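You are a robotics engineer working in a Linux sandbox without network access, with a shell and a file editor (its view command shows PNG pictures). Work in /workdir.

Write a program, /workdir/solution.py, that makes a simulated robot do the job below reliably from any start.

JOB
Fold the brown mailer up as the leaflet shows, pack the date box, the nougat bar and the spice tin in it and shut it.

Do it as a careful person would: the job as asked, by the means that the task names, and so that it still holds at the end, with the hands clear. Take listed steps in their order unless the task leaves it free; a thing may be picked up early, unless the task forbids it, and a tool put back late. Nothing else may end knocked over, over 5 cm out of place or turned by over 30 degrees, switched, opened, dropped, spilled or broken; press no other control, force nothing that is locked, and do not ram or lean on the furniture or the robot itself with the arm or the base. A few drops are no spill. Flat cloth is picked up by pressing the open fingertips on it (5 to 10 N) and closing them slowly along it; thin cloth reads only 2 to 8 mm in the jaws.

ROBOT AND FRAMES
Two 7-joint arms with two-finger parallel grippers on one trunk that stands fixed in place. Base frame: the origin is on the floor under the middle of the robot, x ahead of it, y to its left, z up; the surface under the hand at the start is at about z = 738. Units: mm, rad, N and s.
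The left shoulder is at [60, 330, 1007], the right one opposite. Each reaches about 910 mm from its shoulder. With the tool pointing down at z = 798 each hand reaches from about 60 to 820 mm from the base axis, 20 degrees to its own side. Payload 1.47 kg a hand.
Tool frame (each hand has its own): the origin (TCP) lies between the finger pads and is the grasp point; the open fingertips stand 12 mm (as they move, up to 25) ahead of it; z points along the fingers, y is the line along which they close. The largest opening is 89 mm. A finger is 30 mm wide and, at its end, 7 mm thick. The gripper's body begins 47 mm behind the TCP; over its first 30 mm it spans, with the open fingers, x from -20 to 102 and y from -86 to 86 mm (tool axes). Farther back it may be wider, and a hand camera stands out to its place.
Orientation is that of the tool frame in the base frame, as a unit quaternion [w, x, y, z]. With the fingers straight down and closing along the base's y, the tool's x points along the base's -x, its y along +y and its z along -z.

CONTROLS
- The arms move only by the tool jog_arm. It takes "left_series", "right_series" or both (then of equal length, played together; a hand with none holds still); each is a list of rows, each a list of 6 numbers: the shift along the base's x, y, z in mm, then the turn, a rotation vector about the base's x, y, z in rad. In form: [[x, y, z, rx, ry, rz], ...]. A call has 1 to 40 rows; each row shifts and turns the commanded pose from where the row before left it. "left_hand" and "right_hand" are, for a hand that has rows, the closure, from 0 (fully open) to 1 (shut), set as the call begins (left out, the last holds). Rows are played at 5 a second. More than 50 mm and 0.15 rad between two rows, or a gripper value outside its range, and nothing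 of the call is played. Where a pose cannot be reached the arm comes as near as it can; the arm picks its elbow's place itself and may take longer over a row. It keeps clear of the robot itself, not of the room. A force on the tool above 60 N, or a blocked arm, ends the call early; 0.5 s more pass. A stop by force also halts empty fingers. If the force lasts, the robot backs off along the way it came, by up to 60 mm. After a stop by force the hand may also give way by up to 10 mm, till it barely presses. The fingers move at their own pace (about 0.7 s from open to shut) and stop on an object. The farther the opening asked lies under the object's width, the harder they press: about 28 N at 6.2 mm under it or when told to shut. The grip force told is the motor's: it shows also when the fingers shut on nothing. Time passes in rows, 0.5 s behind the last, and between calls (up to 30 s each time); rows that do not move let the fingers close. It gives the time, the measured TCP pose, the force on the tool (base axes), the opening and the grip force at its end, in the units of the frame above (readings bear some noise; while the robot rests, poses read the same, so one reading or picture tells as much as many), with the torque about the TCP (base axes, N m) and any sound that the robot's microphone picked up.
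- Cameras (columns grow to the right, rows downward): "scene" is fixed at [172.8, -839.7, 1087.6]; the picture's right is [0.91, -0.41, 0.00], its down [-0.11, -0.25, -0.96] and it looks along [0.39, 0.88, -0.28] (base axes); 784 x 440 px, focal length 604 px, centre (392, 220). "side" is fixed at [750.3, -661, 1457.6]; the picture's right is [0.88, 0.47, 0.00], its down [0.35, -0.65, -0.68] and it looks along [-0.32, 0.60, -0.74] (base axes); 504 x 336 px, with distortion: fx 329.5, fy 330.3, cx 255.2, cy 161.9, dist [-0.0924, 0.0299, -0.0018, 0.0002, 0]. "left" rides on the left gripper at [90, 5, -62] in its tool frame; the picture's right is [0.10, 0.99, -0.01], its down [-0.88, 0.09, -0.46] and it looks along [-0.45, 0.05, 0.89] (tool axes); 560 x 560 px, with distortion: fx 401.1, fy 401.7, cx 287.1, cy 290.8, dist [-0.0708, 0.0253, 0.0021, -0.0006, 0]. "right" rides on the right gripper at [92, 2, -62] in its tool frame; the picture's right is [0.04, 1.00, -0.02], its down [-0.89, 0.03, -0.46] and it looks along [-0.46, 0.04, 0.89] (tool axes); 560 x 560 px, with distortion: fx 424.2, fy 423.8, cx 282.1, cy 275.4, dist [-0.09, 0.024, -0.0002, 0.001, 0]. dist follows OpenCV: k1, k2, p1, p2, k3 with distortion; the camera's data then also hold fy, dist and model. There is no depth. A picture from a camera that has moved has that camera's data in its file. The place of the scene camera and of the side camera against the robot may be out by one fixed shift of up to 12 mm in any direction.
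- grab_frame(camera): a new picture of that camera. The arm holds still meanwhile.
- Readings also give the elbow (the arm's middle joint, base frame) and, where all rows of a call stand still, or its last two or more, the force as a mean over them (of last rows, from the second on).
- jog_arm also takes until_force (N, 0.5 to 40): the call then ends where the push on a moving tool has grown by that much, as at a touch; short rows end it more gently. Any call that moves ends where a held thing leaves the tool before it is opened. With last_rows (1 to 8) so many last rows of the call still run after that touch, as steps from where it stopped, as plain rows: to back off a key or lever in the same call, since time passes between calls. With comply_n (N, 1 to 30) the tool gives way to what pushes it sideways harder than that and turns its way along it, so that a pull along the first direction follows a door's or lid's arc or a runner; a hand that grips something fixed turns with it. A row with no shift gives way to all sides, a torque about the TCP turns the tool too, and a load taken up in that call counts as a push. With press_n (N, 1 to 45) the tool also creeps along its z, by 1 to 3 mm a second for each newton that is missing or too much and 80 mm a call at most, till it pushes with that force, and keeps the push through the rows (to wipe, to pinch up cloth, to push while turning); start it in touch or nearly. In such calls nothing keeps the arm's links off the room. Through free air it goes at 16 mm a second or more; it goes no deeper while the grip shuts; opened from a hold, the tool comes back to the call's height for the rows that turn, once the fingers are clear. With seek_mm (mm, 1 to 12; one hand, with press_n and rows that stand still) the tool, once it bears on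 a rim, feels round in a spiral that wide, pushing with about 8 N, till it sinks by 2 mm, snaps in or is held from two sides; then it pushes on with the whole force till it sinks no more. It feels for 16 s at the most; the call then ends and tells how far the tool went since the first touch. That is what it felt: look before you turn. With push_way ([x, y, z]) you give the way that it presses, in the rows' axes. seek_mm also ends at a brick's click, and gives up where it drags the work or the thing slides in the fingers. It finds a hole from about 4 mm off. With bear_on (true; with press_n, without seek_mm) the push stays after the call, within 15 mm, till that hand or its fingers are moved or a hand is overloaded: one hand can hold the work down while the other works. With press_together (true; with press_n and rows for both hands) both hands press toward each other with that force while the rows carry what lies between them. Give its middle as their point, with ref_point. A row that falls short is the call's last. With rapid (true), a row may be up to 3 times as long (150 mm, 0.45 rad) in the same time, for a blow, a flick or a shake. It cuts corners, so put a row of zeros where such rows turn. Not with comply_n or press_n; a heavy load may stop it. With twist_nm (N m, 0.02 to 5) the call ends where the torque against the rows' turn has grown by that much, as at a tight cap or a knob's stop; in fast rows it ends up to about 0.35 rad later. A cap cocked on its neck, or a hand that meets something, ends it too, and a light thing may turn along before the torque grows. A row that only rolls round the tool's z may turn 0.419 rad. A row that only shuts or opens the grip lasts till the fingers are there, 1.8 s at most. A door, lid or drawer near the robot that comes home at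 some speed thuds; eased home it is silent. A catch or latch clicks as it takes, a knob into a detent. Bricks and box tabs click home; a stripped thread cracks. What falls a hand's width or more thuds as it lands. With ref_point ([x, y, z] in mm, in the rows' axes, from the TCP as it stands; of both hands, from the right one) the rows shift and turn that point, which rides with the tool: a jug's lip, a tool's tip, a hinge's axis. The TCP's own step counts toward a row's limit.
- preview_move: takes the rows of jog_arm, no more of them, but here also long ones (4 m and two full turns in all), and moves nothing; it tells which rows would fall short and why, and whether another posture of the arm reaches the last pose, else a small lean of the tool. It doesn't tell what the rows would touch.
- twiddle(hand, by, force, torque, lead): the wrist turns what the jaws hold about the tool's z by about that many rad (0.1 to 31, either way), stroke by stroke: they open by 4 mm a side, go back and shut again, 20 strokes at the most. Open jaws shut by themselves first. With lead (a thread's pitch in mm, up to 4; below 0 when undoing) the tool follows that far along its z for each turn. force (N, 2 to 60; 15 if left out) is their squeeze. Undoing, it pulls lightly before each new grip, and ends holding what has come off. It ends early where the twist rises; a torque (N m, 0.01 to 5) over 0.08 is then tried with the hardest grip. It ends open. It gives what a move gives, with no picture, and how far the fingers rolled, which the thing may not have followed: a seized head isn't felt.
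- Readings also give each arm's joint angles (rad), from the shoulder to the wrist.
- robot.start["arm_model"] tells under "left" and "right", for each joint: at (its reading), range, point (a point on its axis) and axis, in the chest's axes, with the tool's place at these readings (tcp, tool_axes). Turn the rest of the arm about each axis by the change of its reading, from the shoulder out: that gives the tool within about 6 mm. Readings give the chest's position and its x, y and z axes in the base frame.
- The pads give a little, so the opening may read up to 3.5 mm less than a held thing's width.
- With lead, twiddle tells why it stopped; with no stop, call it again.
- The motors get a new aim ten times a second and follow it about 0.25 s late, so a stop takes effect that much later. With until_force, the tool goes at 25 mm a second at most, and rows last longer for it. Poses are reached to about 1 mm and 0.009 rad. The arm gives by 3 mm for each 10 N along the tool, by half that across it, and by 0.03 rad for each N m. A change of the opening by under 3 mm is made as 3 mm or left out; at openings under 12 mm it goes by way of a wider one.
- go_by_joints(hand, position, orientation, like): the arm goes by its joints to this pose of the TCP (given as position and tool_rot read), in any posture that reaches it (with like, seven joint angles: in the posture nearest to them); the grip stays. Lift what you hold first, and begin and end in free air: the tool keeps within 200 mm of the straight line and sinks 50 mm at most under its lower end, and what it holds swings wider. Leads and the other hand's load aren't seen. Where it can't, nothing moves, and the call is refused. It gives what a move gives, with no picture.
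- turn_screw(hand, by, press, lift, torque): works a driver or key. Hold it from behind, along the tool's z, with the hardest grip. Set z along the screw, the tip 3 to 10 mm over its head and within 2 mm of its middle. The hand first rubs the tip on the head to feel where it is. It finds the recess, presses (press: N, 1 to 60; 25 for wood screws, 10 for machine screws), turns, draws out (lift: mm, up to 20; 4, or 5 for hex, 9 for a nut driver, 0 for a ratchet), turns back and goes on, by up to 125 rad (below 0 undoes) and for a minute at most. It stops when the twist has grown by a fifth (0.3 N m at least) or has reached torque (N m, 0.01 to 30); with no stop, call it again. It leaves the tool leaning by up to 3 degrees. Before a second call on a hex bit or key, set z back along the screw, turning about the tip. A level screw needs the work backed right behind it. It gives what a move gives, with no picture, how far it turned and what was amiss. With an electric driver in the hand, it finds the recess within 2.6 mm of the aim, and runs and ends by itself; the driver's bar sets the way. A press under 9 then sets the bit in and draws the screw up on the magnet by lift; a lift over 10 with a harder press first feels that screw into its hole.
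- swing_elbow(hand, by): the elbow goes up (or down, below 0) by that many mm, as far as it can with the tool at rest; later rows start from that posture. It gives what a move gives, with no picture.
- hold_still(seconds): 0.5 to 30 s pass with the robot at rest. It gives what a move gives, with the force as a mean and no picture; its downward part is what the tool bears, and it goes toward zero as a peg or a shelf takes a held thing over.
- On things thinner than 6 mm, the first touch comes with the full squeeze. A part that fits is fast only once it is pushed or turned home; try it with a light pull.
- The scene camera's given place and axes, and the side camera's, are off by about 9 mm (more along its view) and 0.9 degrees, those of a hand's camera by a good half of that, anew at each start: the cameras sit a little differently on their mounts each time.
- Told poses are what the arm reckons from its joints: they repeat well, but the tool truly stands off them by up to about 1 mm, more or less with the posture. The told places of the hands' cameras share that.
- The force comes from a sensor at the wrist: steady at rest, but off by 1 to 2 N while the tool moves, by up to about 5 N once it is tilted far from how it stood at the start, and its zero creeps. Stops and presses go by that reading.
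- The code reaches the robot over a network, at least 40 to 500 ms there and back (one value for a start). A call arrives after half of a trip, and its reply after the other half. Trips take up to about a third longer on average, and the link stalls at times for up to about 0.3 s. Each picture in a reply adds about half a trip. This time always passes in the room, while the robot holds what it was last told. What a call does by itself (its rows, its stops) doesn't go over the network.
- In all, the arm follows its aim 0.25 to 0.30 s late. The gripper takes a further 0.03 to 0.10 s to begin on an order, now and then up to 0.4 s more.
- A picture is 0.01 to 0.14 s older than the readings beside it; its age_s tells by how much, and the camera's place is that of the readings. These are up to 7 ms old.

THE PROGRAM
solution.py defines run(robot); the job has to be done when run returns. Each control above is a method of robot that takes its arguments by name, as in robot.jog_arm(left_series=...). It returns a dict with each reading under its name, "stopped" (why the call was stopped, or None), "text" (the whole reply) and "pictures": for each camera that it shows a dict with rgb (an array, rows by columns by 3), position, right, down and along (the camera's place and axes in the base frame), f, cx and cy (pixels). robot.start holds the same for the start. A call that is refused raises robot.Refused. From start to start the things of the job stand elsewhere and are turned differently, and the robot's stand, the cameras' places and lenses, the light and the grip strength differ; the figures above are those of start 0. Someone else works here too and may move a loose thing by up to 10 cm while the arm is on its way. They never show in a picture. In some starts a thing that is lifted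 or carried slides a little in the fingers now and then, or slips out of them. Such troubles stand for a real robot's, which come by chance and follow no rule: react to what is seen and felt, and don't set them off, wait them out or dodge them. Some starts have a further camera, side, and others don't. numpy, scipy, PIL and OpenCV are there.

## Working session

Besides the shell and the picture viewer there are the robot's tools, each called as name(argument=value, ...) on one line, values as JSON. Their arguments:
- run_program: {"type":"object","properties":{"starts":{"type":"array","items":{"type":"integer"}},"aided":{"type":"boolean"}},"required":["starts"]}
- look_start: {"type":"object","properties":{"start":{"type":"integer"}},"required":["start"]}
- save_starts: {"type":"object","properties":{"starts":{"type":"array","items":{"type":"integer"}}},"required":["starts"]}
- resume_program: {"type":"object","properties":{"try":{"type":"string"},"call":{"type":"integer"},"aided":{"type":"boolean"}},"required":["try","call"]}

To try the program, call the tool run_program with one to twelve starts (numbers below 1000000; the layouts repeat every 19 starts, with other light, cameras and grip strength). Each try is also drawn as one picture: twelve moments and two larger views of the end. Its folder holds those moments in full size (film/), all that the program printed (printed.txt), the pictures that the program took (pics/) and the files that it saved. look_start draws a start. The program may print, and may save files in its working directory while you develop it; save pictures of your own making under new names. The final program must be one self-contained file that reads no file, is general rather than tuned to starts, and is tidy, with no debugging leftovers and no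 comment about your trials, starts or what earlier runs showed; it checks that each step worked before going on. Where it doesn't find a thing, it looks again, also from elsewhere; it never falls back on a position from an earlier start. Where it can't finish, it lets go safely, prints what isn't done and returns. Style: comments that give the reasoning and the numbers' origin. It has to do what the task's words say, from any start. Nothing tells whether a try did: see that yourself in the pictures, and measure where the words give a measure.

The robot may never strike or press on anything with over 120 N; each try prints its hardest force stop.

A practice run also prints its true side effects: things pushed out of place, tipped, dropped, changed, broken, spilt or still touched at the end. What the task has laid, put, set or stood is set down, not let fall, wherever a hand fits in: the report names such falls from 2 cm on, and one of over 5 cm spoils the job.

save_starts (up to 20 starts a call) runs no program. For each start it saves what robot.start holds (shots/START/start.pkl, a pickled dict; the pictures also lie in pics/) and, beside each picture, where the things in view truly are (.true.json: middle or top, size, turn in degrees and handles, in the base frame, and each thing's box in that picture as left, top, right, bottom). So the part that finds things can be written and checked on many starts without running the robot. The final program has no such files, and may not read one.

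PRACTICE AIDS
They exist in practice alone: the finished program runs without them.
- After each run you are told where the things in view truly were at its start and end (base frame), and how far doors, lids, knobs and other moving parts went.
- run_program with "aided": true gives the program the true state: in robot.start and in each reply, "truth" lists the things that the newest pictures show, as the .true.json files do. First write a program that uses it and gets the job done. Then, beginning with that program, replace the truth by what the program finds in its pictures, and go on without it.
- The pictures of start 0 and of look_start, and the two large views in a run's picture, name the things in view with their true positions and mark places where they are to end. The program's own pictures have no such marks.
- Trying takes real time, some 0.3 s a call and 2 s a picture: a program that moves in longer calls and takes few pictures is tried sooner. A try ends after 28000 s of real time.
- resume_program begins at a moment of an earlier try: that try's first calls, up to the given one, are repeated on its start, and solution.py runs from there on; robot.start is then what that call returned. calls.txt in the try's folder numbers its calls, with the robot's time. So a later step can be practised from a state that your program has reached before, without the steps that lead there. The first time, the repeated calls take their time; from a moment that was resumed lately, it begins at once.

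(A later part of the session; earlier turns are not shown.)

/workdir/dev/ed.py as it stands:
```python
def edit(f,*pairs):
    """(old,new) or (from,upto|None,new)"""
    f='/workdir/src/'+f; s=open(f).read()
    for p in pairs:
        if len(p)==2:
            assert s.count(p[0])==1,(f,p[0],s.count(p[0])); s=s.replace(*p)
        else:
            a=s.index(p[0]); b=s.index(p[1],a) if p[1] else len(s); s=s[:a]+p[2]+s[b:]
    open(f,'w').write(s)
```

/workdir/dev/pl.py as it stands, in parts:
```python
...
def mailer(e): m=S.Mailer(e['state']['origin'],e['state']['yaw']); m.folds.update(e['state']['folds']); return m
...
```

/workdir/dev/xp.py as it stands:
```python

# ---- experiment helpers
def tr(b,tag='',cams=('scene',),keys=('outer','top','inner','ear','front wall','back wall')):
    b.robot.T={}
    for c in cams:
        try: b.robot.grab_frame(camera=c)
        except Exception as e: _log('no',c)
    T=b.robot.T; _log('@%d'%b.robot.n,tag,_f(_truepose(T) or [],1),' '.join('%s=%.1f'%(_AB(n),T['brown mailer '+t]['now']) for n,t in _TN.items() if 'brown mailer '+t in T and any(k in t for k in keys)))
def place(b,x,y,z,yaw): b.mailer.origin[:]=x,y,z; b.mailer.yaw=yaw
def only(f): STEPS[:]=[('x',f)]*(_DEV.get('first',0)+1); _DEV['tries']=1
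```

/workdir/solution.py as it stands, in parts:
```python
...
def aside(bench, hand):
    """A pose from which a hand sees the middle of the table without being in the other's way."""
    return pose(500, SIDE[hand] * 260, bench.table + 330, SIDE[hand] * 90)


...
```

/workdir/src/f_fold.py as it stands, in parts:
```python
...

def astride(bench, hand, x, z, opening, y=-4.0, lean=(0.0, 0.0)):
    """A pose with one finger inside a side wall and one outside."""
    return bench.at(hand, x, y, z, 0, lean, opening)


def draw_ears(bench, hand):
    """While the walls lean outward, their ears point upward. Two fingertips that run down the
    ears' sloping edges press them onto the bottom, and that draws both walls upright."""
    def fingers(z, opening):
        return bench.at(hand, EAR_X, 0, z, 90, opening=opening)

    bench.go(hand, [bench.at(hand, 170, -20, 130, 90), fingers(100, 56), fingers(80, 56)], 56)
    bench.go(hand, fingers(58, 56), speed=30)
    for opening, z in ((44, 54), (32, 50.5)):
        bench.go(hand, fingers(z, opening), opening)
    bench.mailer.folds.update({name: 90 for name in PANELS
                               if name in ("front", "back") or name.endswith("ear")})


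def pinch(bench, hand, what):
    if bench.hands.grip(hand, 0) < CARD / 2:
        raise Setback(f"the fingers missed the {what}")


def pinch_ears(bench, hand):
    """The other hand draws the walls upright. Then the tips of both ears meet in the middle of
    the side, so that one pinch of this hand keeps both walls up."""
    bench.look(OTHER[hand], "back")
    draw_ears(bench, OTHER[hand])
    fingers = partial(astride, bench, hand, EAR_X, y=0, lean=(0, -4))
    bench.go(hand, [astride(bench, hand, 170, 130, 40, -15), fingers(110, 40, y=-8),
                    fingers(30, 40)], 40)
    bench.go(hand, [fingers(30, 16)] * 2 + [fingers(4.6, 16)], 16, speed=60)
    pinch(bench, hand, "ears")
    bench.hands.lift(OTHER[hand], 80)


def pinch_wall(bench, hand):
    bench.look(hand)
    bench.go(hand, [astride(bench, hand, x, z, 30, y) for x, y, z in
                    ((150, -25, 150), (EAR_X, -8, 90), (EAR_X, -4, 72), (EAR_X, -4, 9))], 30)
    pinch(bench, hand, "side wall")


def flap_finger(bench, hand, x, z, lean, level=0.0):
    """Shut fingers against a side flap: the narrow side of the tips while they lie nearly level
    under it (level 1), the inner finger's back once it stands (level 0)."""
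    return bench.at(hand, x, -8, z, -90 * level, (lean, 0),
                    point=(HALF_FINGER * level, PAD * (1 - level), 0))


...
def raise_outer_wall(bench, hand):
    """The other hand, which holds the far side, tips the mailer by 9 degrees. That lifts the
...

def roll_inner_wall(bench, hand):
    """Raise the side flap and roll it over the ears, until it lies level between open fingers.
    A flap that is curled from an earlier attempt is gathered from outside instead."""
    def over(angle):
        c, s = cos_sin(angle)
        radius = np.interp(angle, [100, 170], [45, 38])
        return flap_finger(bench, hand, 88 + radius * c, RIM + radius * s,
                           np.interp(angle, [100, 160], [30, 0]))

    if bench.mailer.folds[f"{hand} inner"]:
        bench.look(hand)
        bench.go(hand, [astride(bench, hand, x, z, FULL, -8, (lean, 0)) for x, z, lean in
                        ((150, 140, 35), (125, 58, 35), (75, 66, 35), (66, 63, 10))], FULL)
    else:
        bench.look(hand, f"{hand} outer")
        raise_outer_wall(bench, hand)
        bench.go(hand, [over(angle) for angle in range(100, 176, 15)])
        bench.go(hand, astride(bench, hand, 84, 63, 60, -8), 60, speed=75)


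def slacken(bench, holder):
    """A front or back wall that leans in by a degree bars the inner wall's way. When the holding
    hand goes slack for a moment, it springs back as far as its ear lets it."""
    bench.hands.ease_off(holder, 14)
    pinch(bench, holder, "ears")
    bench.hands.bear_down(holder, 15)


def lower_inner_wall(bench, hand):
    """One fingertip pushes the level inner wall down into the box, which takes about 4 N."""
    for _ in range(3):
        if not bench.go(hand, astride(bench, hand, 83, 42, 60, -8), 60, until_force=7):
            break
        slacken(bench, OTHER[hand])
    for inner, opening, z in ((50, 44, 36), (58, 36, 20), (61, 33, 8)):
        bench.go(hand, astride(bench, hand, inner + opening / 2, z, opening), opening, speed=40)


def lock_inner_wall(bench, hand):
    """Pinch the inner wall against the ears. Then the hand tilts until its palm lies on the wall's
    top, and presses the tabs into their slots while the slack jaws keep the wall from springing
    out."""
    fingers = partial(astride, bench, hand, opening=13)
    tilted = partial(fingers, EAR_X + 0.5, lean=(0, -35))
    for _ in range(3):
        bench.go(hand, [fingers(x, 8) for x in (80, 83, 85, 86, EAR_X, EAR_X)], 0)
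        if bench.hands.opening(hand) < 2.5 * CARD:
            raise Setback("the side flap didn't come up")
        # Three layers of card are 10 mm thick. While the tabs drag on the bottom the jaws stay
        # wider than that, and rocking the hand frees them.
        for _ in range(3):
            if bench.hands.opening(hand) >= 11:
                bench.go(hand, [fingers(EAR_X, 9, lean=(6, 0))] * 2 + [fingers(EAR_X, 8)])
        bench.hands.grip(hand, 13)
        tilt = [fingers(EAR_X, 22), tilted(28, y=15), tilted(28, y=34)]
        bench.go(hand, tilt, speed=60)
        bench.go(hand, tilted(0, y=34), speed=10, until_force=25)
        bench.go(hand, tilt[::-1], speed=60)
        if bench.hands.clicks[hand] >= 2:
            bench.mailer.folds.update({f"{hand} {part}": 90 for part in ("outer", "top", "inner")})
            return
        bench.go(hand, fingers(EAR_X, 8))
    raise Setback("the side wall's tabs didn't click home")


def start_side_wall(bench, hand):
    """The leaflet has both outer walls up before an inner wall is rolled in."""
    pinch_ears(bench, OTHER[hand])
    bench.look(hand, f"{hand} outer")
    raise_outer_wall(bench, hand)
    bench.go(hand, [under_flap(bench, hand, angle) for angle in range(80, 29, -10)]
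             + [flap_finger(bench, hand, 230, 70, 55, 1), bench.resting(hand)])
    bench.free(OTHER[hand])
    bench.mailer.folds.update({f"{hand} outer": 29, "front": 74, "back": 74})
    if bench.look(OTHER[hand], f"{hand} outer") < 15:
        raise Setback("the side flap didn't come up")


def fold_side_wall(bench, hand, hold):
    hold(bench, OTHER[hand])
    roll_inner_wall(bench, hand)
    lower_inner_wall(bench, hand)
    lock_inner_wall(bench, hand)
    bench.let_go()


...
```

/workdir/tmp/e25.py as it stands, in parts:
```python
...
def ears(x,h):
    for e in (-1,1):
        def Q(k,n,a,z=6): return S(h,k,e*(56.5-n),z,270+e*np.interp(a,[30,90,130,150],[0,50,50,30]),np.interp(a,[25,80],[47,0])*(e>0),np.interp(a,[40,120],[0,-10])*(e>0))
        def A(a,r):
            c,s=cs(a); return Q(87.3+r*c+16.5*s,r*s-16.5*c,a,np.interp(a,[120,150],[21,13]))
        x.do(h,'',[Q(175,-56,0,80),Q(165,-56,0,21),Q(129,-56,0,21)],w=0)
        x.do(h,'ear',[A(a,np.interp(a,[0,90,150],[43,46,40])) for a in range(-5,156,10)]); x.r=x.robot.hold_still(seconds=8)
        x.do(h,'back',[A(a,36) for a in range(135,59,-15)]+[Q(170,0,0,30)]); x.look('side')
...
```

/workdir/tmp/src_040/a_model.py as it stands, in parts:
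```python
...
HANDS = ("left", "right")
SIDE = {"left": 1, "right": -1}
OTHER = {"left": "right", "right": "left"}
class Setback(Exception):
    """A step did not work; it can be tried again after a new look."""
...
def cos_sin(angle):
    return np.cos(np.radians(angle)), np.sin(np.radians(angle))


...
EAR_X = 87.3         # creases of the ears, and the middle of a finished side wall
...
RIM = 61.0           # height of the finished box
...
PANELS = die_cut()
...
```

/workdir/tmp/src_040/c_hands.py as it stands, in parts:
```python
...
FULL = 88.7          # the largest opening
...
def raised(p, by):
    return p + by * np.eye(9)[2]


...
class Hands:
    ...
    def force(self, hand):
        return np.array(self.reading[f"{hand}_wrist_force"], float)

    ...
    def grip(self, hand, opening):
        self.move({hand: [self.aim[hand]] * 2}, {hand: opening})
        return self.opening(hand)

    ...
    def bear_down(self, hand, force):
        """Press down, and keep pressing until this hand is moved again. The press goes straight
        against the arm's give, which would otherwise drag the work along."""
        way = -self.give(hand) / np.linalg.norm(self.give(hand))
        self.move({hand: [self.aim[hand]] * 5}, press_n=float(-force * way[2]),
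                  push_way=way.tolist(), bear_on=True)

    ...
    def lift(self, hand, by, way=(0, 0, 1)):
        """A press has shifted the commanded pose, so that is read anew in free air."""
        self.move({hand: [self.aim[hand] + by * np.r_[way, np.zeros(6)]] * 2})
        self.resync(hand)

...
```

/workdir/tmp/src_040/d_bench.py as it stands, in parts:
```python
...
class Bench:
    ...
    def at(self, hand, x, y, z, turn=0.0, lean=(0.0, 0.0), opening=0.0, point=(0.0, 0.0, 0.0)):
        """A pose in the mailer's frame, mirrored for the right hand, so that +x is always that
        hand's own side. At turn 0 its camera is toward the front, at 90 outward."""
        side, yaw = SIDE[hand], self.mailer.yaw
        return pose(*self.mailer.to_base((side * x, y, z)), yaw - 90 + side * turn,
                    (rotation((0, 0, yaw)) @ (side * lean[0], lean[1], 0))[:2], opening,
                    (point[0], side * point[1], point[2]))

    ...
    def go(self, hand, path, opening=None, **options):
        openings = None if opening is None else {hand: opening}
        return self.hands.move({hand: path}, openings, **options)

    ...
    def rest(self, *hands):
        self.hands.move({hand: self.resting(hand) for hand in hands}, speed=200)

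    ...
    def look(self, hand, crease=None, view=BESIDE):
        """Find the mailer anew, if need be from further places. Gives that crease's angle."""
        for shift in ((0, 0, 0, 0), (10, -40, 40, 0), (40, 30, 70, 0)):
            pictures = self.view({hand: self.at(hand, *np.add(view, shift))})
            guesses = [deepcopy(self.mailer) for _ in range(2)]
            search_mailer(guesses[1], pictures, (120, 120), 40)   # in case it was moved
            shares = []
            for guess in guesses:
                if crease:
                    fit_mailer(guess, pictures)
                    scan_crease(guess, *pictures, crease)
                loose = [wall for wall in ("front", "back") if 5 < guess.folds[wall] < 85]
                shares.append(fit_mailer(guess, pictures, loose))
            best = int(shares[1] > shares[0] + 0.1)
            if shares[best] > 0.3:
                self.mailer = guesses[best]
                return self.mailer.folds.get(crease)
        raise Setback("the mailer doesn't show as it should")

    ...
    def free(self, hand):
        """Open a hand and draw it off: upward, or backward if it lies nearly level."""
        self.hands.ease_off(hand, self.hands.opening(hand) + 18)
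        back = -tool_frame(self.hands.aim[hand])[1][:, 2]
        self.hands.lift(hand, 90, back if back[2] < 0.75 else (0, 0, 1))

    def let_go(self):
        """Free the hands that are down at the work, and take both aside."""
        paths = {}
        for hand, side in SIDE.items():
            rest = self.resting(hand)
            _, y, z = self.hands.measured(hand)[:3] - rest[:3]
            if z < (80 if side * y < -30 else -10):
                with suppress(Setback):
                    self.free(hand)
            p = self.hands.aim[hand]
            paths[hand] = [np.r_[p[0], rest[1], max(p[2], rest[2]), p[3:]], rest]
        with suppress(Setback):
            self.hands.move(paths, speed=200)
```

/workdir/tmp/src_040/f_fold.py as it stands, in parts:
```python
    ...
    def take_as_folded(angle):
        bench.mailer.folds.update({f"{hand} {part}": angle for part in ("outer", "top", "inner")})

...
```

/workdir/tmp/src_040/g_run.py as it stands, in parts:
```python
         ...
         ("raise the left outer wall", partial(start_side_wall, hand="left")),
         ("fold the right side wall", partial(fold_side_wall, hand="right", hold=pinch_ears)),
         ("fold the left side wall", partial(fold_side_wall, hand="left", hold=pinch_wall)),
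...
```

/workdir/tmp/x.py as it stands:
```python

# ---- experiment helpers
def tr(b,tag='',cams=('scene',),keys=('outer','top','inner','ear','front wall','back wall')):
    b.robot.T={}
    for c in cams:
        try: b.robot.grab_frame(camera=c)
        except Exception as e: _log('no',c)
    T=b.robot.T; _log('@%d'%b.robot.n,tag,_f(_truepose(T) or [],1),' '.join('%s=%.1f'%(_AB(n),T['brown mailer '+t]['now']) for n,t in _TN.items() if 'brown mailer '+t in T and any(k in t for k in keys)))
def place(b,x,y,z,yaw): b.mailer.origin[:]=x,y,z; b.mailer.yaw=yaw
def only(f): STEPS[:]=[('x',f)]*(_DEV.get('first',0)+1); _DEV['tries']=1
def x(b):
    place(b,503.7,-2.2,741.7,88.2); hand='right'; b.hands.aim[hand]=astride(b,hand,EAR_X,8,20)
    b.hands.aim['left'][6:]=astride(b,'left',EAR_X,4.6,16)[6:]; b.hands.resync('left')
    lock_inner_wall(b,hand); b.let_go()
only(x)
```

View /workdir/tmp/m.png

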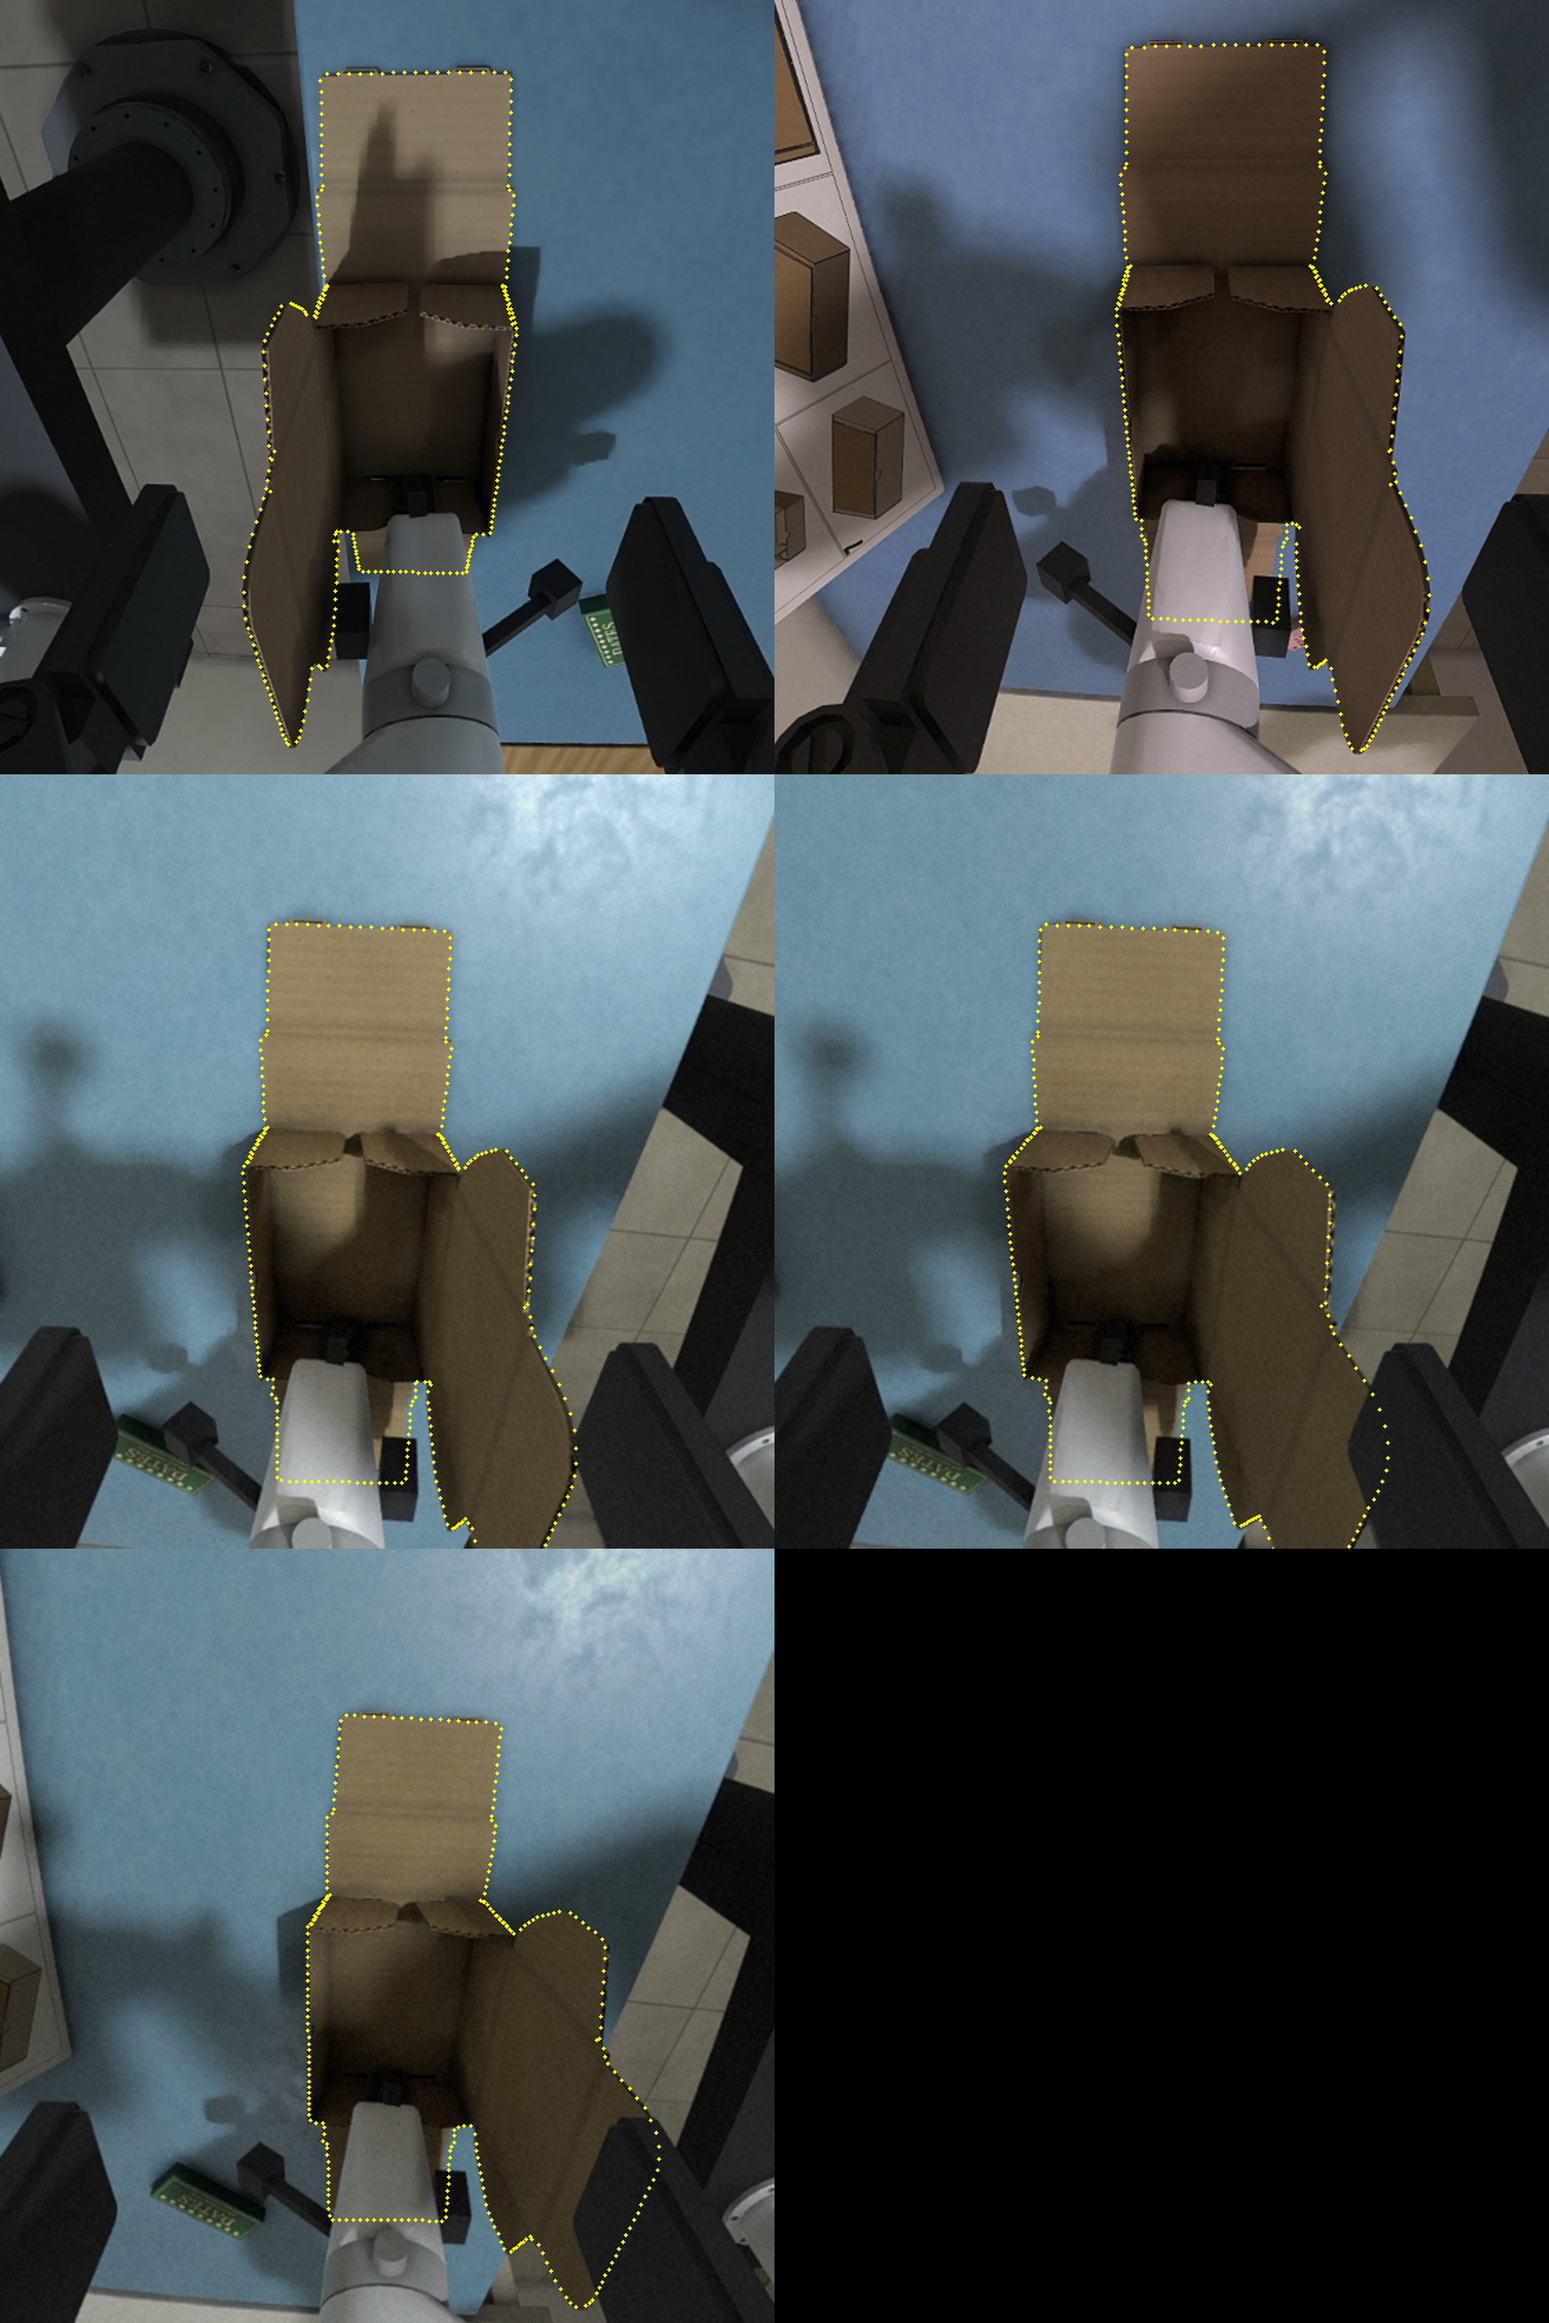

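```bash
cd /workdir && cat > tmp/ed1.py <<'E'
import sys; sys.path.insert(0,'dev')
from ed import edit
edit('f_fold.py',
('def astride(bench','''# A side wall's top fits between the front and the back wall only while these stand at under 91
# degrees, and over their ears only from about 84 on. Pressing the mailer down adds a degree.
NEARLY_UPRIGHT = 86.0


def astride(bench'''),
('def draw_ears(bench, hand):','def pinch(bench','''def take_as_folded(bench, hand, outer, top, inner):
    bench.mailer.folds.update({f"{hand} outer": outer, f"{hand} top": top, f"{hand} inner": inner})


def draw_ears(bench, hand, y, narrowest):
    """While the walls lean outward, their ears point upward. Two fingertips that close on the
    ears' sloping edges, and sink along with them, draw both walls upright."""
    def fingers(opening, above=0):
        return bench.at(hand, EAR_X, y, 40 + 0.32 * opening + above, 90, opening=opening)

    bench.go(hand, [bench.at(hand, 170, -20, 130, 90), fingers(56, 42), fingers(56, 22)], 56)
    for opening in np.linspace(56, narrowest, 3):
        bench.go(hand, fingers(opening), opening, speed=30)
    bench.mailer.folds.update({name: 90 for name in PANELS if name.endswith("ear")})


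'''),
('def pinch_ears(bench, hand):','def pinch_wall(','''def pinch_ears(bench, hand, z=4.6):
    """The tips of both ears meet in the middle of the side, so one pinch keeps both walls up."""
    fingers = partial(astride, bench, hand, EAR_X, y=0, lean=(0, -4))
    bench.go(hand, [astride(bench, hand, 170, 130, 40, -15), fingers(110, 40, y=-8),
                    fingers(30, 40)], 40)
    bench.go(hand, [fingers(30, 16)] * 2 + [fingers(z, 16)], 16, speed=60)
    pinch(bench, hand, "ears")
    bench.mailer.folds.update(front=NEARLY_UPRIGHT, back=NEARLY_UPRIGHT)


def hold_upright(bench, hand):
    """The other hand draws the walls upright for this one to hold, and sees how they stand. Each
    mm that it is off the middle tilts them by 1.7 degrees, and each mm of its opening by 0.45."""
    other = OTHER[hand]
    y, narrowest = 0.0, 30.0
    for attempt in range(4):
        if attempt:
            bench.free(hand)
            bench.mailer.folds.update(front=74, back=74)
        bench.look(other, "back")
        if bench.mailer.folds[f"{other} inner"]:
            # A flap that has sprung out again covers the far ears and keeps the walls at 82
            # degrees. Pinched 3 mm higher and pressed down, the ears do the rest.
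            pinch_ears(bench, hand, 7.6)
            return
        draw_ears(bench, other, y, narrowest)
        pinch_ears(bench, hand)
        bench.hands.lift(other, 80)
        bench.look(other)
        front, back = (bench.mailer.folds[wall] - NEARLY_UPRIGHT for wall in ("front", "back"))
        if max(abs(front), abs(back)) < 2.5:
            return
        y = np.clip(y + (front - back) / 2 / 1.7, -3, 3)
        narrowest = np.clip(narrowest + (front + back) / 2 / 0.45, 16, 42)


'''),
('''        bench.look(hand)
        bench.go(hand, [astride(bench, hand, x, z, FULL''','''        bench.hands.bear_down(OTHER[hand], 15)
        bench.look(hand)
        bench.go(hand, [astride(bench, hand, x, z, FULL'''),
('def slacken(','def lock_inner_wall','''def lower_inner_wall(bench, hand):
    """One fingertip pushes the level inner wall down into the box, which takes about 4 N."""
    if bench.go(hand, astride(bench, hand, 83, 39, 60, -8), 60, until_force=11):
        raise Setback("the inner wall is jammed")
    for inner, opening, z in ((50, 44, 36), (58, 36, 20), (61, 33, 8)):
        bench.go(hand, astride(bench, hand, inner + opening / 2, z, opening), opening, speed=40)


'''),
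('''            bench.mailer.folds.update({f"{hand} {part}": 90 for part in ("outer", "top", "inner")})
''','''            take_as_folded(bench, hand, 90, 90, 90)
            bench.mailer.folds.update(front=89, back=89)
'''),
('''    raise Setback("the side wall's tabs''','''    take_as_folded(bench, hand, 50, 47, 64)   # as it springs out when the hand leaves it
    raise Setback("the side wall's tabs'''),
('''    pinch_ears(bench, OTHER[hand])
    bench.look(hand, f"{hand} outer")''','''    hold_upright(bench, OTHER[hand])
    bench.look(hand, f"{hand} outer")'''))
edit('g_run.py',('hold=pinch_ears','hold=hold_upright'))
edit('d_bench.py',('guess.folds[wall] < 85','guess.folds[wall] < 89'),
('''        """Free the hands that are down at the work, and take both aside."""
        paths = {}
        for hand, side in SIDE.items():
''','''        """Free the hands that are down at the work, and take both aside. The one that presses
        harder goes last, so that the other can't lift the mailer."""
        paths = {}
        for hand in sorted(HANDS, key=lambda hand: self.hands.force(hand)[2]):
'''),('if side * y < -30','if SIDE[hand] * y < -30'))
E
python tmp/ed1.py
cat > tmp/x1.py <<'E'
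def x(b):
    place(b,503.7,-2.2,741.7,88.2); hand='right'; b.hands.aim[hand]=astride(b,hand,EAR_X,8,20)
    b.hands.grip(hand,13); take_as_folded(b,hand,50,47,64); b.mailer.folds.update(front=86,back=86); b.let_go(); tr(b,'free')
    fold_side_wall(b,'right',hold_upright)
only(x)
E
cat dev/xp.py tmp/x1.py > tmp/x.py; dev/mk first=9 run=040_start10 extra=tmp/x.py spy=lock_inner_wall,roll_inner_wall,lower_inner_wall
```

```text
resume at call 260
```

resume_program(try="040_start10", call=288, aided=true)

```text
start 10: the program ran to its end; ended at 812 s after 114 calls; force stops 0; side effects: none; picture: runs/052_start10/film.png
truly, at the start (base frame, mm): brown mailer middle [449.0, -32.0, 744.0], turned 169.0 degrees; date box middle [589.0, -384.0, 751.0], turned 119.0 degrees; brown mailer inside top [448.0, -36.0, 745.0], turned 169.0 degrees; nougat bar middle [487.0, 230.0, 751.0], turned 127.0 degrees; spice tin middle [440.0, -409.0, 752.0], turned -105.0 degrees; brown mailer tuck flap middle [400.0, -277.0, 744.0], turned to -0.0 degrees (shut 90.0, open 0.0); brown mailer left lid wing middle [514.0, -219.0, 744.0], turned to 0.0 degrees (shut 90.0, open 0.0); brown mailer lid middle [415.0, -199.0, 744.0], turned to -0.0 degrees (shut 90.0, open 0.0); brown mailer front wall middle [466.0, 51.0, 744.0], turned to 0.0 degrees (shut 90.0, open 0.0); brown mailer left back ear middle [542.0, -137.0, 744.0], turned to 0.0 degrees (shut 90.0, open 0.0); brown mailer back wall middle [432.0, -116.0, 744.0], turned to -0.0 degrees (shut 90.0, open 0.0); brown mailer right lid wing middle [317.0, -179.0, 744.0], turned to 0.0 degrees (shut 90.0, open 0.0); brown mailer right front ear middle [356.0, 72.0, 744.0], turned to -0.0 degrees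 (shut 90.0, open 0.0); brown mailer left front ear middle [576.0, 28.0, 744.0], turned to -0.0 degrees (shut 90.0, open 0.0); brown mailer right outer wall middle [331.0, -9.0, 744.0], turned to -0.0 degrees (shut 90.0, open 0.0); brown mailer left outer wall middle [567.0, -56.0, 744.0], turned to -0.0 degrees (shut 90.0, open 0.0)
truly, at the end (base frame, mm): brown mailer middle [518.0, 3.0, 744.0], turned 96.0 degrees; date box middle [589.0, -384.0, 751.0], turned 119.0 degrees; brown mailer inside top [514.0, 2.0, 745.0], turned 96.0 degrees; nougat bar middle [406.0, 312.0, 751.0], turned 45.0 degrees; spice tin middle [440.0, -409.0, 752.0], turned -105.0 degrees; brown mailer left wall top middle [532.0, -124.0, 793.0], turned to 38.2 degrees (shut 90.0, open 0.0); brown mailer left lid wing middle [444.0, -107.0, 854.0], turned to -0.1 degrees (shut 90.0, open 0.0); brown mailer right inner wall middle [498.0, 184.0, 764.0], turned to 1.0 degrees (shut 90.0, open 0.0); brown mailer left inner wall middle [529.0, -97.0, 805.0], turned to 72.0 degrees (shut 90.0, open 0.0); brown mailer right wall top middle [502.0, 153.0, 757.0], turned to 1.0 degrees (shut 90.0, open 0.0); brown mailer left outer wall middle [530.0, -106.0, 767.0], turned to 51.5 degrees (shut 90.0, open 0.0); brown mailer right lid wing middle [422.0, 94.0, 854.0], turned to 0.1 degrees (shut 90.0, open 0.0); brown mailer right front ear middle [548.0, 95.0, 777.0], turned to 87.0 degrees (shut 90.0, open 0.0); brown mailer left back ear middle [488.0, -89.0, 777.0], turned to 88.2 degrees (shut 90.0, open 0.0); brown mailer left front ear middle [567.0, -81.0, 777.0], turned to 88.4 degrees (shut 90.0, open 0.0); brown mailer right outer wall middle [505.0, 121.0, 750.0], turned to 11.8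 degrees (shut 90.0, open 0.0)
truly, parts that move: brown mailer tuck flap turns from 90 (shut) to 0 (open) degrees: -0 at the start, -0 to 1 on the way, 1 at the end; brown mailer left lid wing turns from 90 (shut) to 0 (open) degrees: 0 at the start, -0.1 to 0 on the way, -0.1 at the end; brown mailer lid turns from 90 (shut) to 0 (open) degrees: -0 at the start, -0.4 to -0 on the way, -0.4 at the end; brown mailer front wall turns from 90 (shut) to 0 (open) degrees: 0 at the start, 0 to 91.6 on the way, 81.5 at the end; brown mailer left back ear turns from 90 (shut) to 0 (open) degrees: 0 at the start, 0 to 92.6 on the way, 88.2 at the end; brown mailer back wall turns from 90 (shut) to 0 (open) degrees: -0 at the start, -0 to 88.6 on the way, 81.2 at the end; brown mailer right lid wing turns from 90 (shut) to 0 (open) degrees: 0 at the start, 0 to 0.1 on the way, 0.1 at the end; brown mailer right front ear turns from 90 (shut) to 0 (open) degrees: -0 at the start, -0 to 90.5 on the way, 87 at the end
Setback while trying to x: the side wall's tabs didn't click home
```

```bash
cd /workdir && cut -c1-140 runs/052_start10/log.txt
```

```text
== 9 x (try 0) call 260 t689
 261 x:1773/grip t690 L[88.9 -3.7 4.7]F[-1 -2 13]w3.2/25 R[-86.6 -3.8 7.2]F[1 1 -1]w13.2/0.4 
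 262 ease_off:571 t692 L[88.9 -3.7 4.8]F[-0 -1 14]w2.8/25 R[-86.4 -3.7 7.8]F[1 1 -0]w31.6/0.4 
 263 free:693/lift t694 L[89.0 -3.7 4.6]F[-0 -1 14]w2.8/25 R[-86.5 -3.3 97.5]F[0 1 -1]w31.2/0.2 
 264 ease_off:571 t695 L[88.8 -2.8 4.8]F[-1 -0 4]w20.8/0 
 265 free:693/lift t696 L[89.3 -2.6 92.7]F[-0 1 0]w20.8/0.1 
 266 let_go:708 t698 L[232.1 -29.1 148.8]F[0 0 1]w20.8/0 R[-229.3 -44.0 149.5]F[0 1 -1]w31.2/0.1 
@267 free [510.0 5.0 91.3] LFE=90.5 LBE=88.1 LO=24.2 LT=1.0 LI=1.1 RFE=89.1 RBE=89.2 RO=50.8 RT=47.3 RI=60.1
 268 hold_upright:1257/look t702 R[-150.1 -0.7 257.4]F[-0 1 -1]w88.8/0 
@269 look [513.8 5.2 741.7 91.1] err[3.8 0.0 -0.2] sh[0.27 0.53 0.26 0.56] F=80 B=74 LO=40(24) RO=50 RT=47(47) RI=64(60)
 270 pinch_ears:1241 t706 L[87.3 -0.2 29.6]F[-0 0 0]w40.0/0 
 271 pinch_ears:1243 t707 L[87.7 -0.6 7.8]F[0 -1 2]w16.0/0.6 
 272 pinch:1234/grip t709 L[87.8 -0.1 7.1]F[-0 1 1]w2.8/25 
 273 roll_inner_wall:1320/bear_down t710 L[87.7 -0.5 6.4]F[-0 -1 14]w2.8/25 
      ~ F=75.2 B=76.1 LO=24.2
 276 roll_inner_wall:1321/look t713 L[87.6 -0.5 6.3]F[-0 -1 14]w2.8/25 R[-150.5 -0.5 256.6]F[0 1 -0]w88.8/0 
      ~ F=75.2 B=76.2 LO=24.2
@279 look [514.5 5.5 741.7 90.5] err[3.7 0.2 -0.7] sh[0.38 0.37] F=80(75) B=80(76) LO=40(24) RO=50 RT=47 RI=64
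 280 roll_inner_wall:1322 t721 L[87.3 1.0 6.1]F[-0 -2 13]w2.8/25 R[-65.9 -9.7 63.3]F[-1 0 1]w88.8/0.1 
      ~ F=75.5 LO=24.3 RO=72.5 RT=47.2 RI=60.1
 283 lower_inner_wall:1333 t723 L[87.4 1.0 6.0]F[-0 -2 13]w2.8/24 R[-75.5 -8.9 43.2]F[7 2 4]w61.6/4.7 
      ~ F=75.6 LO=24.3 RFE=87.6 RO=84.1 RT=22.9 RI=97.5
 286 lower_inner_wall:1336 t726 L[87.6 1.0 5.8]F[-0 -2 13]w2.8/24 R[-72.4 -4.2 34.6]F[-2 1 -1]w42.4/0.9 stopped in row 2 (right hand): the h
      ~ F=75.9 LO=24.3 RO=89.1 RT=44.0 RI=87.2
 289 lower_inner_wall:1336 t728 L[87.6 1.1 5.7]F[-0 -2 13]w2.8/25 R[-72.1 -4.2 35.8]F[-1 0 -1]w44.4/0.4 
      ~ F=76.1 LO=24.3 RO=88.6 RT=46.1 RI=83.0
 292 lower_inner_wall:1336 t731 L[87.6 1.2 5.5]F[0 -1 14]w2.8/25 R[-75.0 -6.0 24.9]F[-1 1 -0]w35.2/1.9 stopped in row 2 (right hand): the he
      ~ F=76.2 LO=24.3 RO=89.9 RT=45.0 RI=99.4
 295 lower_inner_wall:1336 t733 L[87.4 1.2 5.4]F[-0 -1 14]w2.8/25 R[-75.3 -5.9 23.3]F[-2 0 5]w35.2/3 
      ~ F=76.4 LO=24.3 RO=89.7 RT=45.2 RI=100.7
 298 lower_inner_wall:1336 t735 L[87.2 1.2 4.9]F[-0 -2 13]w2.8/25 R[-76.1 -6.8 16.0]F[-3 1 12]w34.4/5.5 
      ~ F=76.7 LO=23.9 RO=89.1 RT=45.0 RI=106.2
 301 lock_inner_wall:1346 t738 L[87.7 1.0 4.7]F[-1 -4 12]w2.8/25 R[-79.9 -6.6 14.2]F[5 -2 6]w25.2/26 
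      ~ F=77.7 LO=18.2 RO=89.5 RT=46.9 RI=114.3
 304 lock_inner_wall:1353 t741 L[87.8 1.0 3.7]F[-1 -2 12]w2.8/24 R[-84.0 -6.6 12.9]F[1 -2 5]w18.0/27 
      ~ F=78.9 LO=11.2 RO=90.4 RT=53.5 RI=122.4
 307 lock_inner_wall:1353 t744 L[87.9 0.9 3.6]F[-0 -1 13]w2.8/24 R[-87.8 -6.6 11.2]F[-3 -0 6]w9.6/25 
      ~ F=80.0 LO=9.9 RO=90.4 RT=57.2 RI=122.2
 310 lock_inner_wall:1354/grip t747 L[87.8 1.0 3.6]F[-0 0 15]w2.8/25 R[-86.2 -6.5 11.3]F[3 -0 -1]w13.6/1.8 
      ~ F=80.6 LO=9.1 RO=90.4 RT=53.8 RI=120.8
 313 lock_inner_wall:1356 t751 L[88.3 1.5 3.7]F[1 3 16]w3.2/26 R[-85.6 33.1 28.3]F[3 -2 -1]w13.2/1.8 
      ~ B=80.8 LO=7.7 RO=90.4 RT=52.8 RI=121.0
 316 lock_inner_wall:1357 t754 L[88.0 1.5 3.7]F[0 0 16]w3.2/25 R[-85.8 32.1 19.7]F[1 1 2]w13.6/2.5 stopped in row 11 (right hand): touch
      ~ B=81.0 LO=7.1 RO=90.2 RT=54.6
 319 lock_inner_wall:1358 t758 L[85.2 1.5 3.7]F[-4 -3 12]w3.2/25 R[-91.1 -0.4 20.3]F[-1 3 -0]w14.4/3.4 
      ~ B=81.0 LBE=86.7 LO=3.7 RO=90.4 RT=55.6 RI=119.9
 322 lock_inner_wall:1363 t760 L[85.5 1.6 3.7]F[-4 -1 15]w3.2/25 R[-90.6 -4.0 10.7]F[-3 1 6]w14.4/4.3 
      ~ B=81.0 LBE=86.6 LO=3.7 RO=90.4 RT=56.4 RI=120.1
 325 lock_inner_wall:1346 t762 L[85.6 1.7 3.7]F[-4 -1 14]w3.2/25 R[-91.6 -3.0 9.2]F[-4 -0 3]w11.2/24 
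      ~ B=81.1 LBE=86.6 LO=3.7 RO=90.4 RT=58.8 RI=120.7
 328 lock_inner_wall:1353 t764 L[85.7 1.7 3.6]F[-3 -3 14]w3.2/25 R[-91.6 -2.7 8.7]F[-4 3 5]w11.2/25 
      ~ B=81.2 LBE=86.8 LO=3.2 RO=90.4 RT=59.8 RI=119.8
 331 lock_inner_wall:1353 t767 L[86.6 1.5 3.8]F[-2 -0 17]w3.2/25 R[-91.1 -1.0 8.4]F[-3 5 6]w10.8/24 
      ~ B=81.2 LBE=87.0 LO=3.2 RO=90.4 RT=60.4 RI=119.2
 334 lock_inner_wall:1354/grip t770 L[87.0 1.4 3.8]F[-3 -2 13]w3.2/24 R[-90.4 0.0 8.5]F[2 1 -1]w13.6/0.8 
      ~ B=81.3 LBE=87.4 LO=3.2 RO=90.3 RT=58.8 RI=118.8
 337 lock_inner_wall:1356 t773 L[88.1 1.6 3.6]F[0 -0 17]w2.8/25 R[-88.7 34.6 28.7]F[2 -1 -1]w14.0/1.5 
      ~ B=81.2 LO=3.2 RO=90.4 RT=56.0 RI=120.4
 340 lock_inner_wall:1357 t777 L[87.9 1.7 3.5]F[-1 -1 13]w2.8/25 R[-88.1 33.4 20.4]F[0 2 2]w13.6/0.5 stopped in row 10 (right hand): touch
      ~ B=81.3 LO=3.2 RO=90.1 RT=58.1
 343 lock_inner_wall:1358 t780 L[86.2 1.4 3.8]F[-3 -1 15]w3.2/25 R[-90.2 -2.2 21.1]F[-3 4 2]w14.0/3.7 
      ~ B=81.2 LFE=87.7 LBE=86.2 LO=3.0 RO=90.4 RT=56.4 RI=119.5
 346 lock_inner_wall:1363 t782 L[86.3 1.4 3.8]F[-3 -0 15]w3.2/25 R[-89.9 -6.4 10.5]F[-4 0 6]w14.0/4.8 
      ~ B=81.2 LFE=87.7 LBE=86.1 LO=3.0 RO=90.4 RT=57.3 RI=119.6
 349 lock_inner_wall:1346 t785 L[86.9 1.3 3.9]F[-2 -2 14]w3.2/25 R[-90.7 -4.4 9.7]F[-5 1 4]w11.2/25 
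      ~ B=81.2 LFE=87.7 LBE=86.4 LO=3.0 RO=90.4 RT=59.6 RI=120.0
 352 lock_inner_wall:1353 t787 L[87.3 1.3 3.9]F[-1 1 16]w3.2/25 R[-90.3 -3.0 9.3]F[-7 7 6]w10.8/24 
      ~ B=81.3 LFE=87.8 LBE=86.6 LO=3.0 RO=90.4 RT=60.4 RI=119.2
 355 lock_inner_wall:1354/grip t790 L[87.8 1.6 3.7]F[-1 1 15]w3.2/25 R[-89.6 -0.8 9.3]F[1 1 -1]w13.6/0.5 
      ~ F=81.5 LFE=87.9 LBE=87.2 LO=3.0 RO=90.4 RT=58.1 RI=119.4
 358 lock_inner_wall:1356 t794 L[88.8 1.7 3.8]F[1 -0 16]w3.2/25 R[-87.6 35.0 27.3]F[2 -1 -2]w13.6/1.1 
      ~ B=81.2 LO=3.0 RO=90.4 RT=54.6 RI=120.3
 361 lock_inner_wall:1357 t797 L[88.8 1.7 3.7]F[1 1 16]w3.2/25 R[-87.5 33.0 19.2]F[-2 3 1]w13.2/2.1 stopped in row 11 (right hand): touch
      ~ B=81.4 LO=3.0 RO=90.0 RT=58.4
 364 lock_inner_wall:1358 t800 L[86.5 1.3 3.9]F[-3 -2 13]w3.6/25 R[-91.1 -2.8 21.4]F[-6 4 2]w14.0/5.6 
      ~ B=81.2 LFE=87.4 LBE=85.5 RO=90.4 RT=57.0 RI=119.7
 367 lock_inner_wall:1363 t802 L[86.5 1.4 3.9]F[-3 -2 14]w3.6/25 R[-90.9 -6.7 12.4]F[-6 1 8]w14.0/5.1 
      ~ B=81.2 LFE=87.4 LBE=85.5 RO=90.4 RT=58.1 RI=119.6
## Setback while trying to x: the side wall's tabs didn't click home
 370 ease_off:571 t804 L[86.7 1.3 4.0]F[-3 -3 13]w3.6/25 R[-85.3 -5.0 10.7]F[1 3 -3]w32.8/0.3 
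 371 free:693/lift t806 L[87.0 1.1 3.9]F[-1 -1 15]w3.2/25 R[-85.9 -5.8 102.1]F[-0 1 -1]w32.4/0 
 372 ease_off:571 t807 L[88.8 2.1 3.2]F[0 -2 4]w21.6/0 
 373 free:693/lift t809 L[88.4 5.3 90.5]F[-0 1 0]w20.8/0.1 
 374 let_go:708 t812 L[230.2 -27.9 149.1]F[0 1 1]w20.8/0.2 R[-230.1 -23.8 150.5]F[-0 1 -1]w32.4/0 
## dev stop
## end t812 real 379 cpu 2
```

```bash
cd /workdir && cat > tmp/ed1.py <<'E'
import sys; sys.path.insert(0,'dev')
from ed import edit
edit('f_fold.py',
('''            # A flap that has sprung out again covers the far ears and keeps the walls at 82
            # degrees. Pinched 3 mm higher and pressed down, the ears do the rest.
            pinch_ears(bench, hand, 7.6)
''','''            # A side flap that has sprung out again covers the far ears. The near ones, pinched
            # 10 mm higher and pressed down, turn the walls by the 12 degrees that are missing.
            pinch_ears(bench, hand, 14.5)
            bench.go(hand, raised(bench.hands.aim[hand], -10), speed=20)
            bench.hands.bear_down(hand, 15)
'''),
('def roll_inner_wall(','def lock_inner_wall','''def roll_inner_wall(bench, hand):
    """Raise the side flap, roll it over the ears and push it down into the box, which takes about
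    4 N. A flap that has sprung out again is curled already, and is gathered from outside."""
    def over(angle):
        c, s = cos_sin(angle)
        radius = np.interp(angle, [100, 170], [45, 38])
        return flap_finger(bench, hand, 88 + radius * c, RIM + radius * s,
                           np.interp(angle, [100, 160], [30, 0]))

    fingers = partial(astride, bench, hand)
    if bench.mailer.folds[f"{hand} inner"]:
        bench.look(hand)
        bench.go(hand, [fingers(x, z, FULL, -8, (lean, 0)) for x, z, lean in
                        ((150, 140, 35), (125, 58, 35), (70, 66, 35), (51, 58, 10))], FULL)
        for opening in (66, 44):
            bench.go(hand, fingers(95 - opening / 2, 56, opening, -8, (10, 0)), opening)
    else:
        bench.look(hand, f"{hand} outer")
        raise_outer_wall(bench, hand)
        bench.go(hand, [over(angle) for angle in range(100, 176, 15)])
        bench.go(hand, fingers(84, 63, 60, -8), 60, speed=75)
        if bench.go(hand, fingers(83, 39, 60, -8), until_force=11):
            raise Setback("the inner wall is jammed")
    for inner, opening, z in ((50, 44, 36), (58, 36, 20), (61, 33, 8)):
        bench.go(hand, fingers(inner + opening / 2, z, opening), opening, speed=40)


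'''),
('    lower_inner_wall(bench, hand)\n',''))
E
python tmp/ed1.py; dev/mk first=9 run=040_start10 extra=tmp/x.py spy=lock_inner_wall,roll_inner_wall,hold_upright
```

```text
resume at call 260
```

resume_program(try="040_start10", call=288, aided=true)

```text
start 10: the program ran to its end; ended at 759 s after 62 calls; force stops 0; side effects: none; picture: runs/053_start10/film.png
truly, at the start (base frame, mm): brown mailer middle [449.0, -32.0, 744.0], turned 169.0 degrees; date box middle [589.0, -384.0, 751.0], turned 119.0 degrees; brown mailer inside top [448.0, -36.0, 745.0], turned 169.0 degrees; nougat bar middle [487.0, 230.0, 751.0], turned 127.0 degrees; spice tin middle [440.0, -409.0, 752.0], turned -105.0 degrees; brown mailer tuck flap middle [400.0, -277.0, 744.0], turned to -0.0 degrees (shut 90.0, open 0.0); brown mailer left lid wing middle [514.0, -219.0, 744.0], turned to 0.0 degrees (shut 90.0, open 0.0); brown mailer lid middle [415.0, -199.0, 744.0], turned to -0.0 degrees (shut 90.0, open 0.0); brown mailer front wall middle [466.0, 51.0, 744.0], turned to 0.0 degrees (shut 90.0, open 0.0); brown mailer left back ear middle [542.0, -137.0, 744.0], turned to 0.0 degrees (shut 90.0, open 0.0); brown mailer back wall middle [432.0, -116.0, 744.0], turned to -0.0 degrees (shut 90.0, open 0.0); brown mailer right lid wing middle [317.0, -179.0, 744.0], turned to 0.0 degrees (shut 90.0, open 0.0); brown mailer right front ear middle [356.0, 72.0, 744.0], turned to -0.0 degrees (shut 90.0, open 0.0); brown mailer left front ear middle [576.0, 28.0, 744.0], turned to -0.0 degrees (shut 90.0, open 0.0); brown mailer right outer wall middle [331.0, -9.0, 744.0], turned to -0.0 degrees (shut 90.0, open 0.0); brown mailer left outer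 wall middle [567.0, -56.0, 744.0], turned to -0.0 degrees (shut 90.0, open 0.0)
truly, at the end (base frame, mm): brown mailer middle [507.0, 5.0, 744.0], turned 90.0 degrees; date box middle [589.0, -384.0, 751.0], turned 119.0 degrees; brown mailer inside top [503.0, 5.0, 745.0], turned 90.0 degrees; nougat bar middle [406.0, 312.0, 751.0], turned 45.0 degrees; spice tin middle [440.0, -409.0, 752.0], turned -105.0 degrees; brown mailer right inner wall middle [508.0, 180.0, 783.0], turned to 1.1 degrees (shut 90.0, open 0.0); brown mailer right lid wing middle [445.0, 106.0, 858.0], turned to 0.1 degrees (shut 90.0, open 0.0); brown mailer right wall top middle [508.0, 152.0, 769.0], turned to 1.0 degrees (shut 90.0, open 0.0); brown mailer left lid wing middle [444.0, -95.0, 858.0], turned to -0.1 degrees (shut 90.0, open 0.0); brown mailer left wall top middle [506.0, -83.0, 802.0], turned to 86.0 degrees (shut 90.0, open 0.0); brown mailer right outer wall middle [507.0, 122.0, 756.0], turned to 24.2 degrees (shut 90.0, open 0.0); brown mailer right front ear middle [540.0, 92.0, 773.0], turned to 89.9 degrees (shut 90.0, open 0.0); brown mailer left front ear middle [539.0, -83.0, 773.0], turned to 89.5 degrees (shut 90.0, open 0.0); brown mailer left outer wall middle [506.0, -86.0, 773.0], turned to 89.5 degrees (shut 90.0, open 0.0); brown mailer left inner wall middle [506.0, -79.0, 774.0], turned to 93.3 degrees (shut 90.0, open 0.0); brown mailer right back ear middle [474.0, 93.0, 773.0], turned to 88.1 degrees (shut 90.0, open 0.0)
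truly, parts that move: brown mailer tuck flap turns from 90 (shut) to 0 (open) degrees: -0 at the start, -0 to 1 on the way, 1 at the end; brown mailer left lid wing turns from 90 (shut) to 0 (open) degrees: 0 at the start, -0.1 to 0 on the way, -0.1 at the end; brown mailer lid turns from 90 (shut) to 0 (open) degrees: -0 at the start, -0.4 to -0 on the way, -0.4 at the end; brown mailer front wall turns from 90 (shut) to 0 (open) degrees: 0 at the start, 0 to 91.6 on the way, 86.8 at the end; brown mailer left back ear turns from 90 (shut) to 0 (open) degrees: 0 at the start, 0 to 89.5 on the way, 89.5 at the end; brown mailer back wall turns from 90 (shut) to 0 (open) degrees: -0 at the start, -0 to 88.5 on the way, 87.3 at the end; brown mailer right lid wing turns from 90 (shut) to 0 (open) degrees: 0 at the start, 0 to 0.1 on the way, 0.1 at the end; brown mailer right front ear turns from 90 (shut) to 0 (open) degrees: -0 at the start, -0 to 91.3 on the way, 89.9 at the end
The mailer is folded, packed and shut.
```

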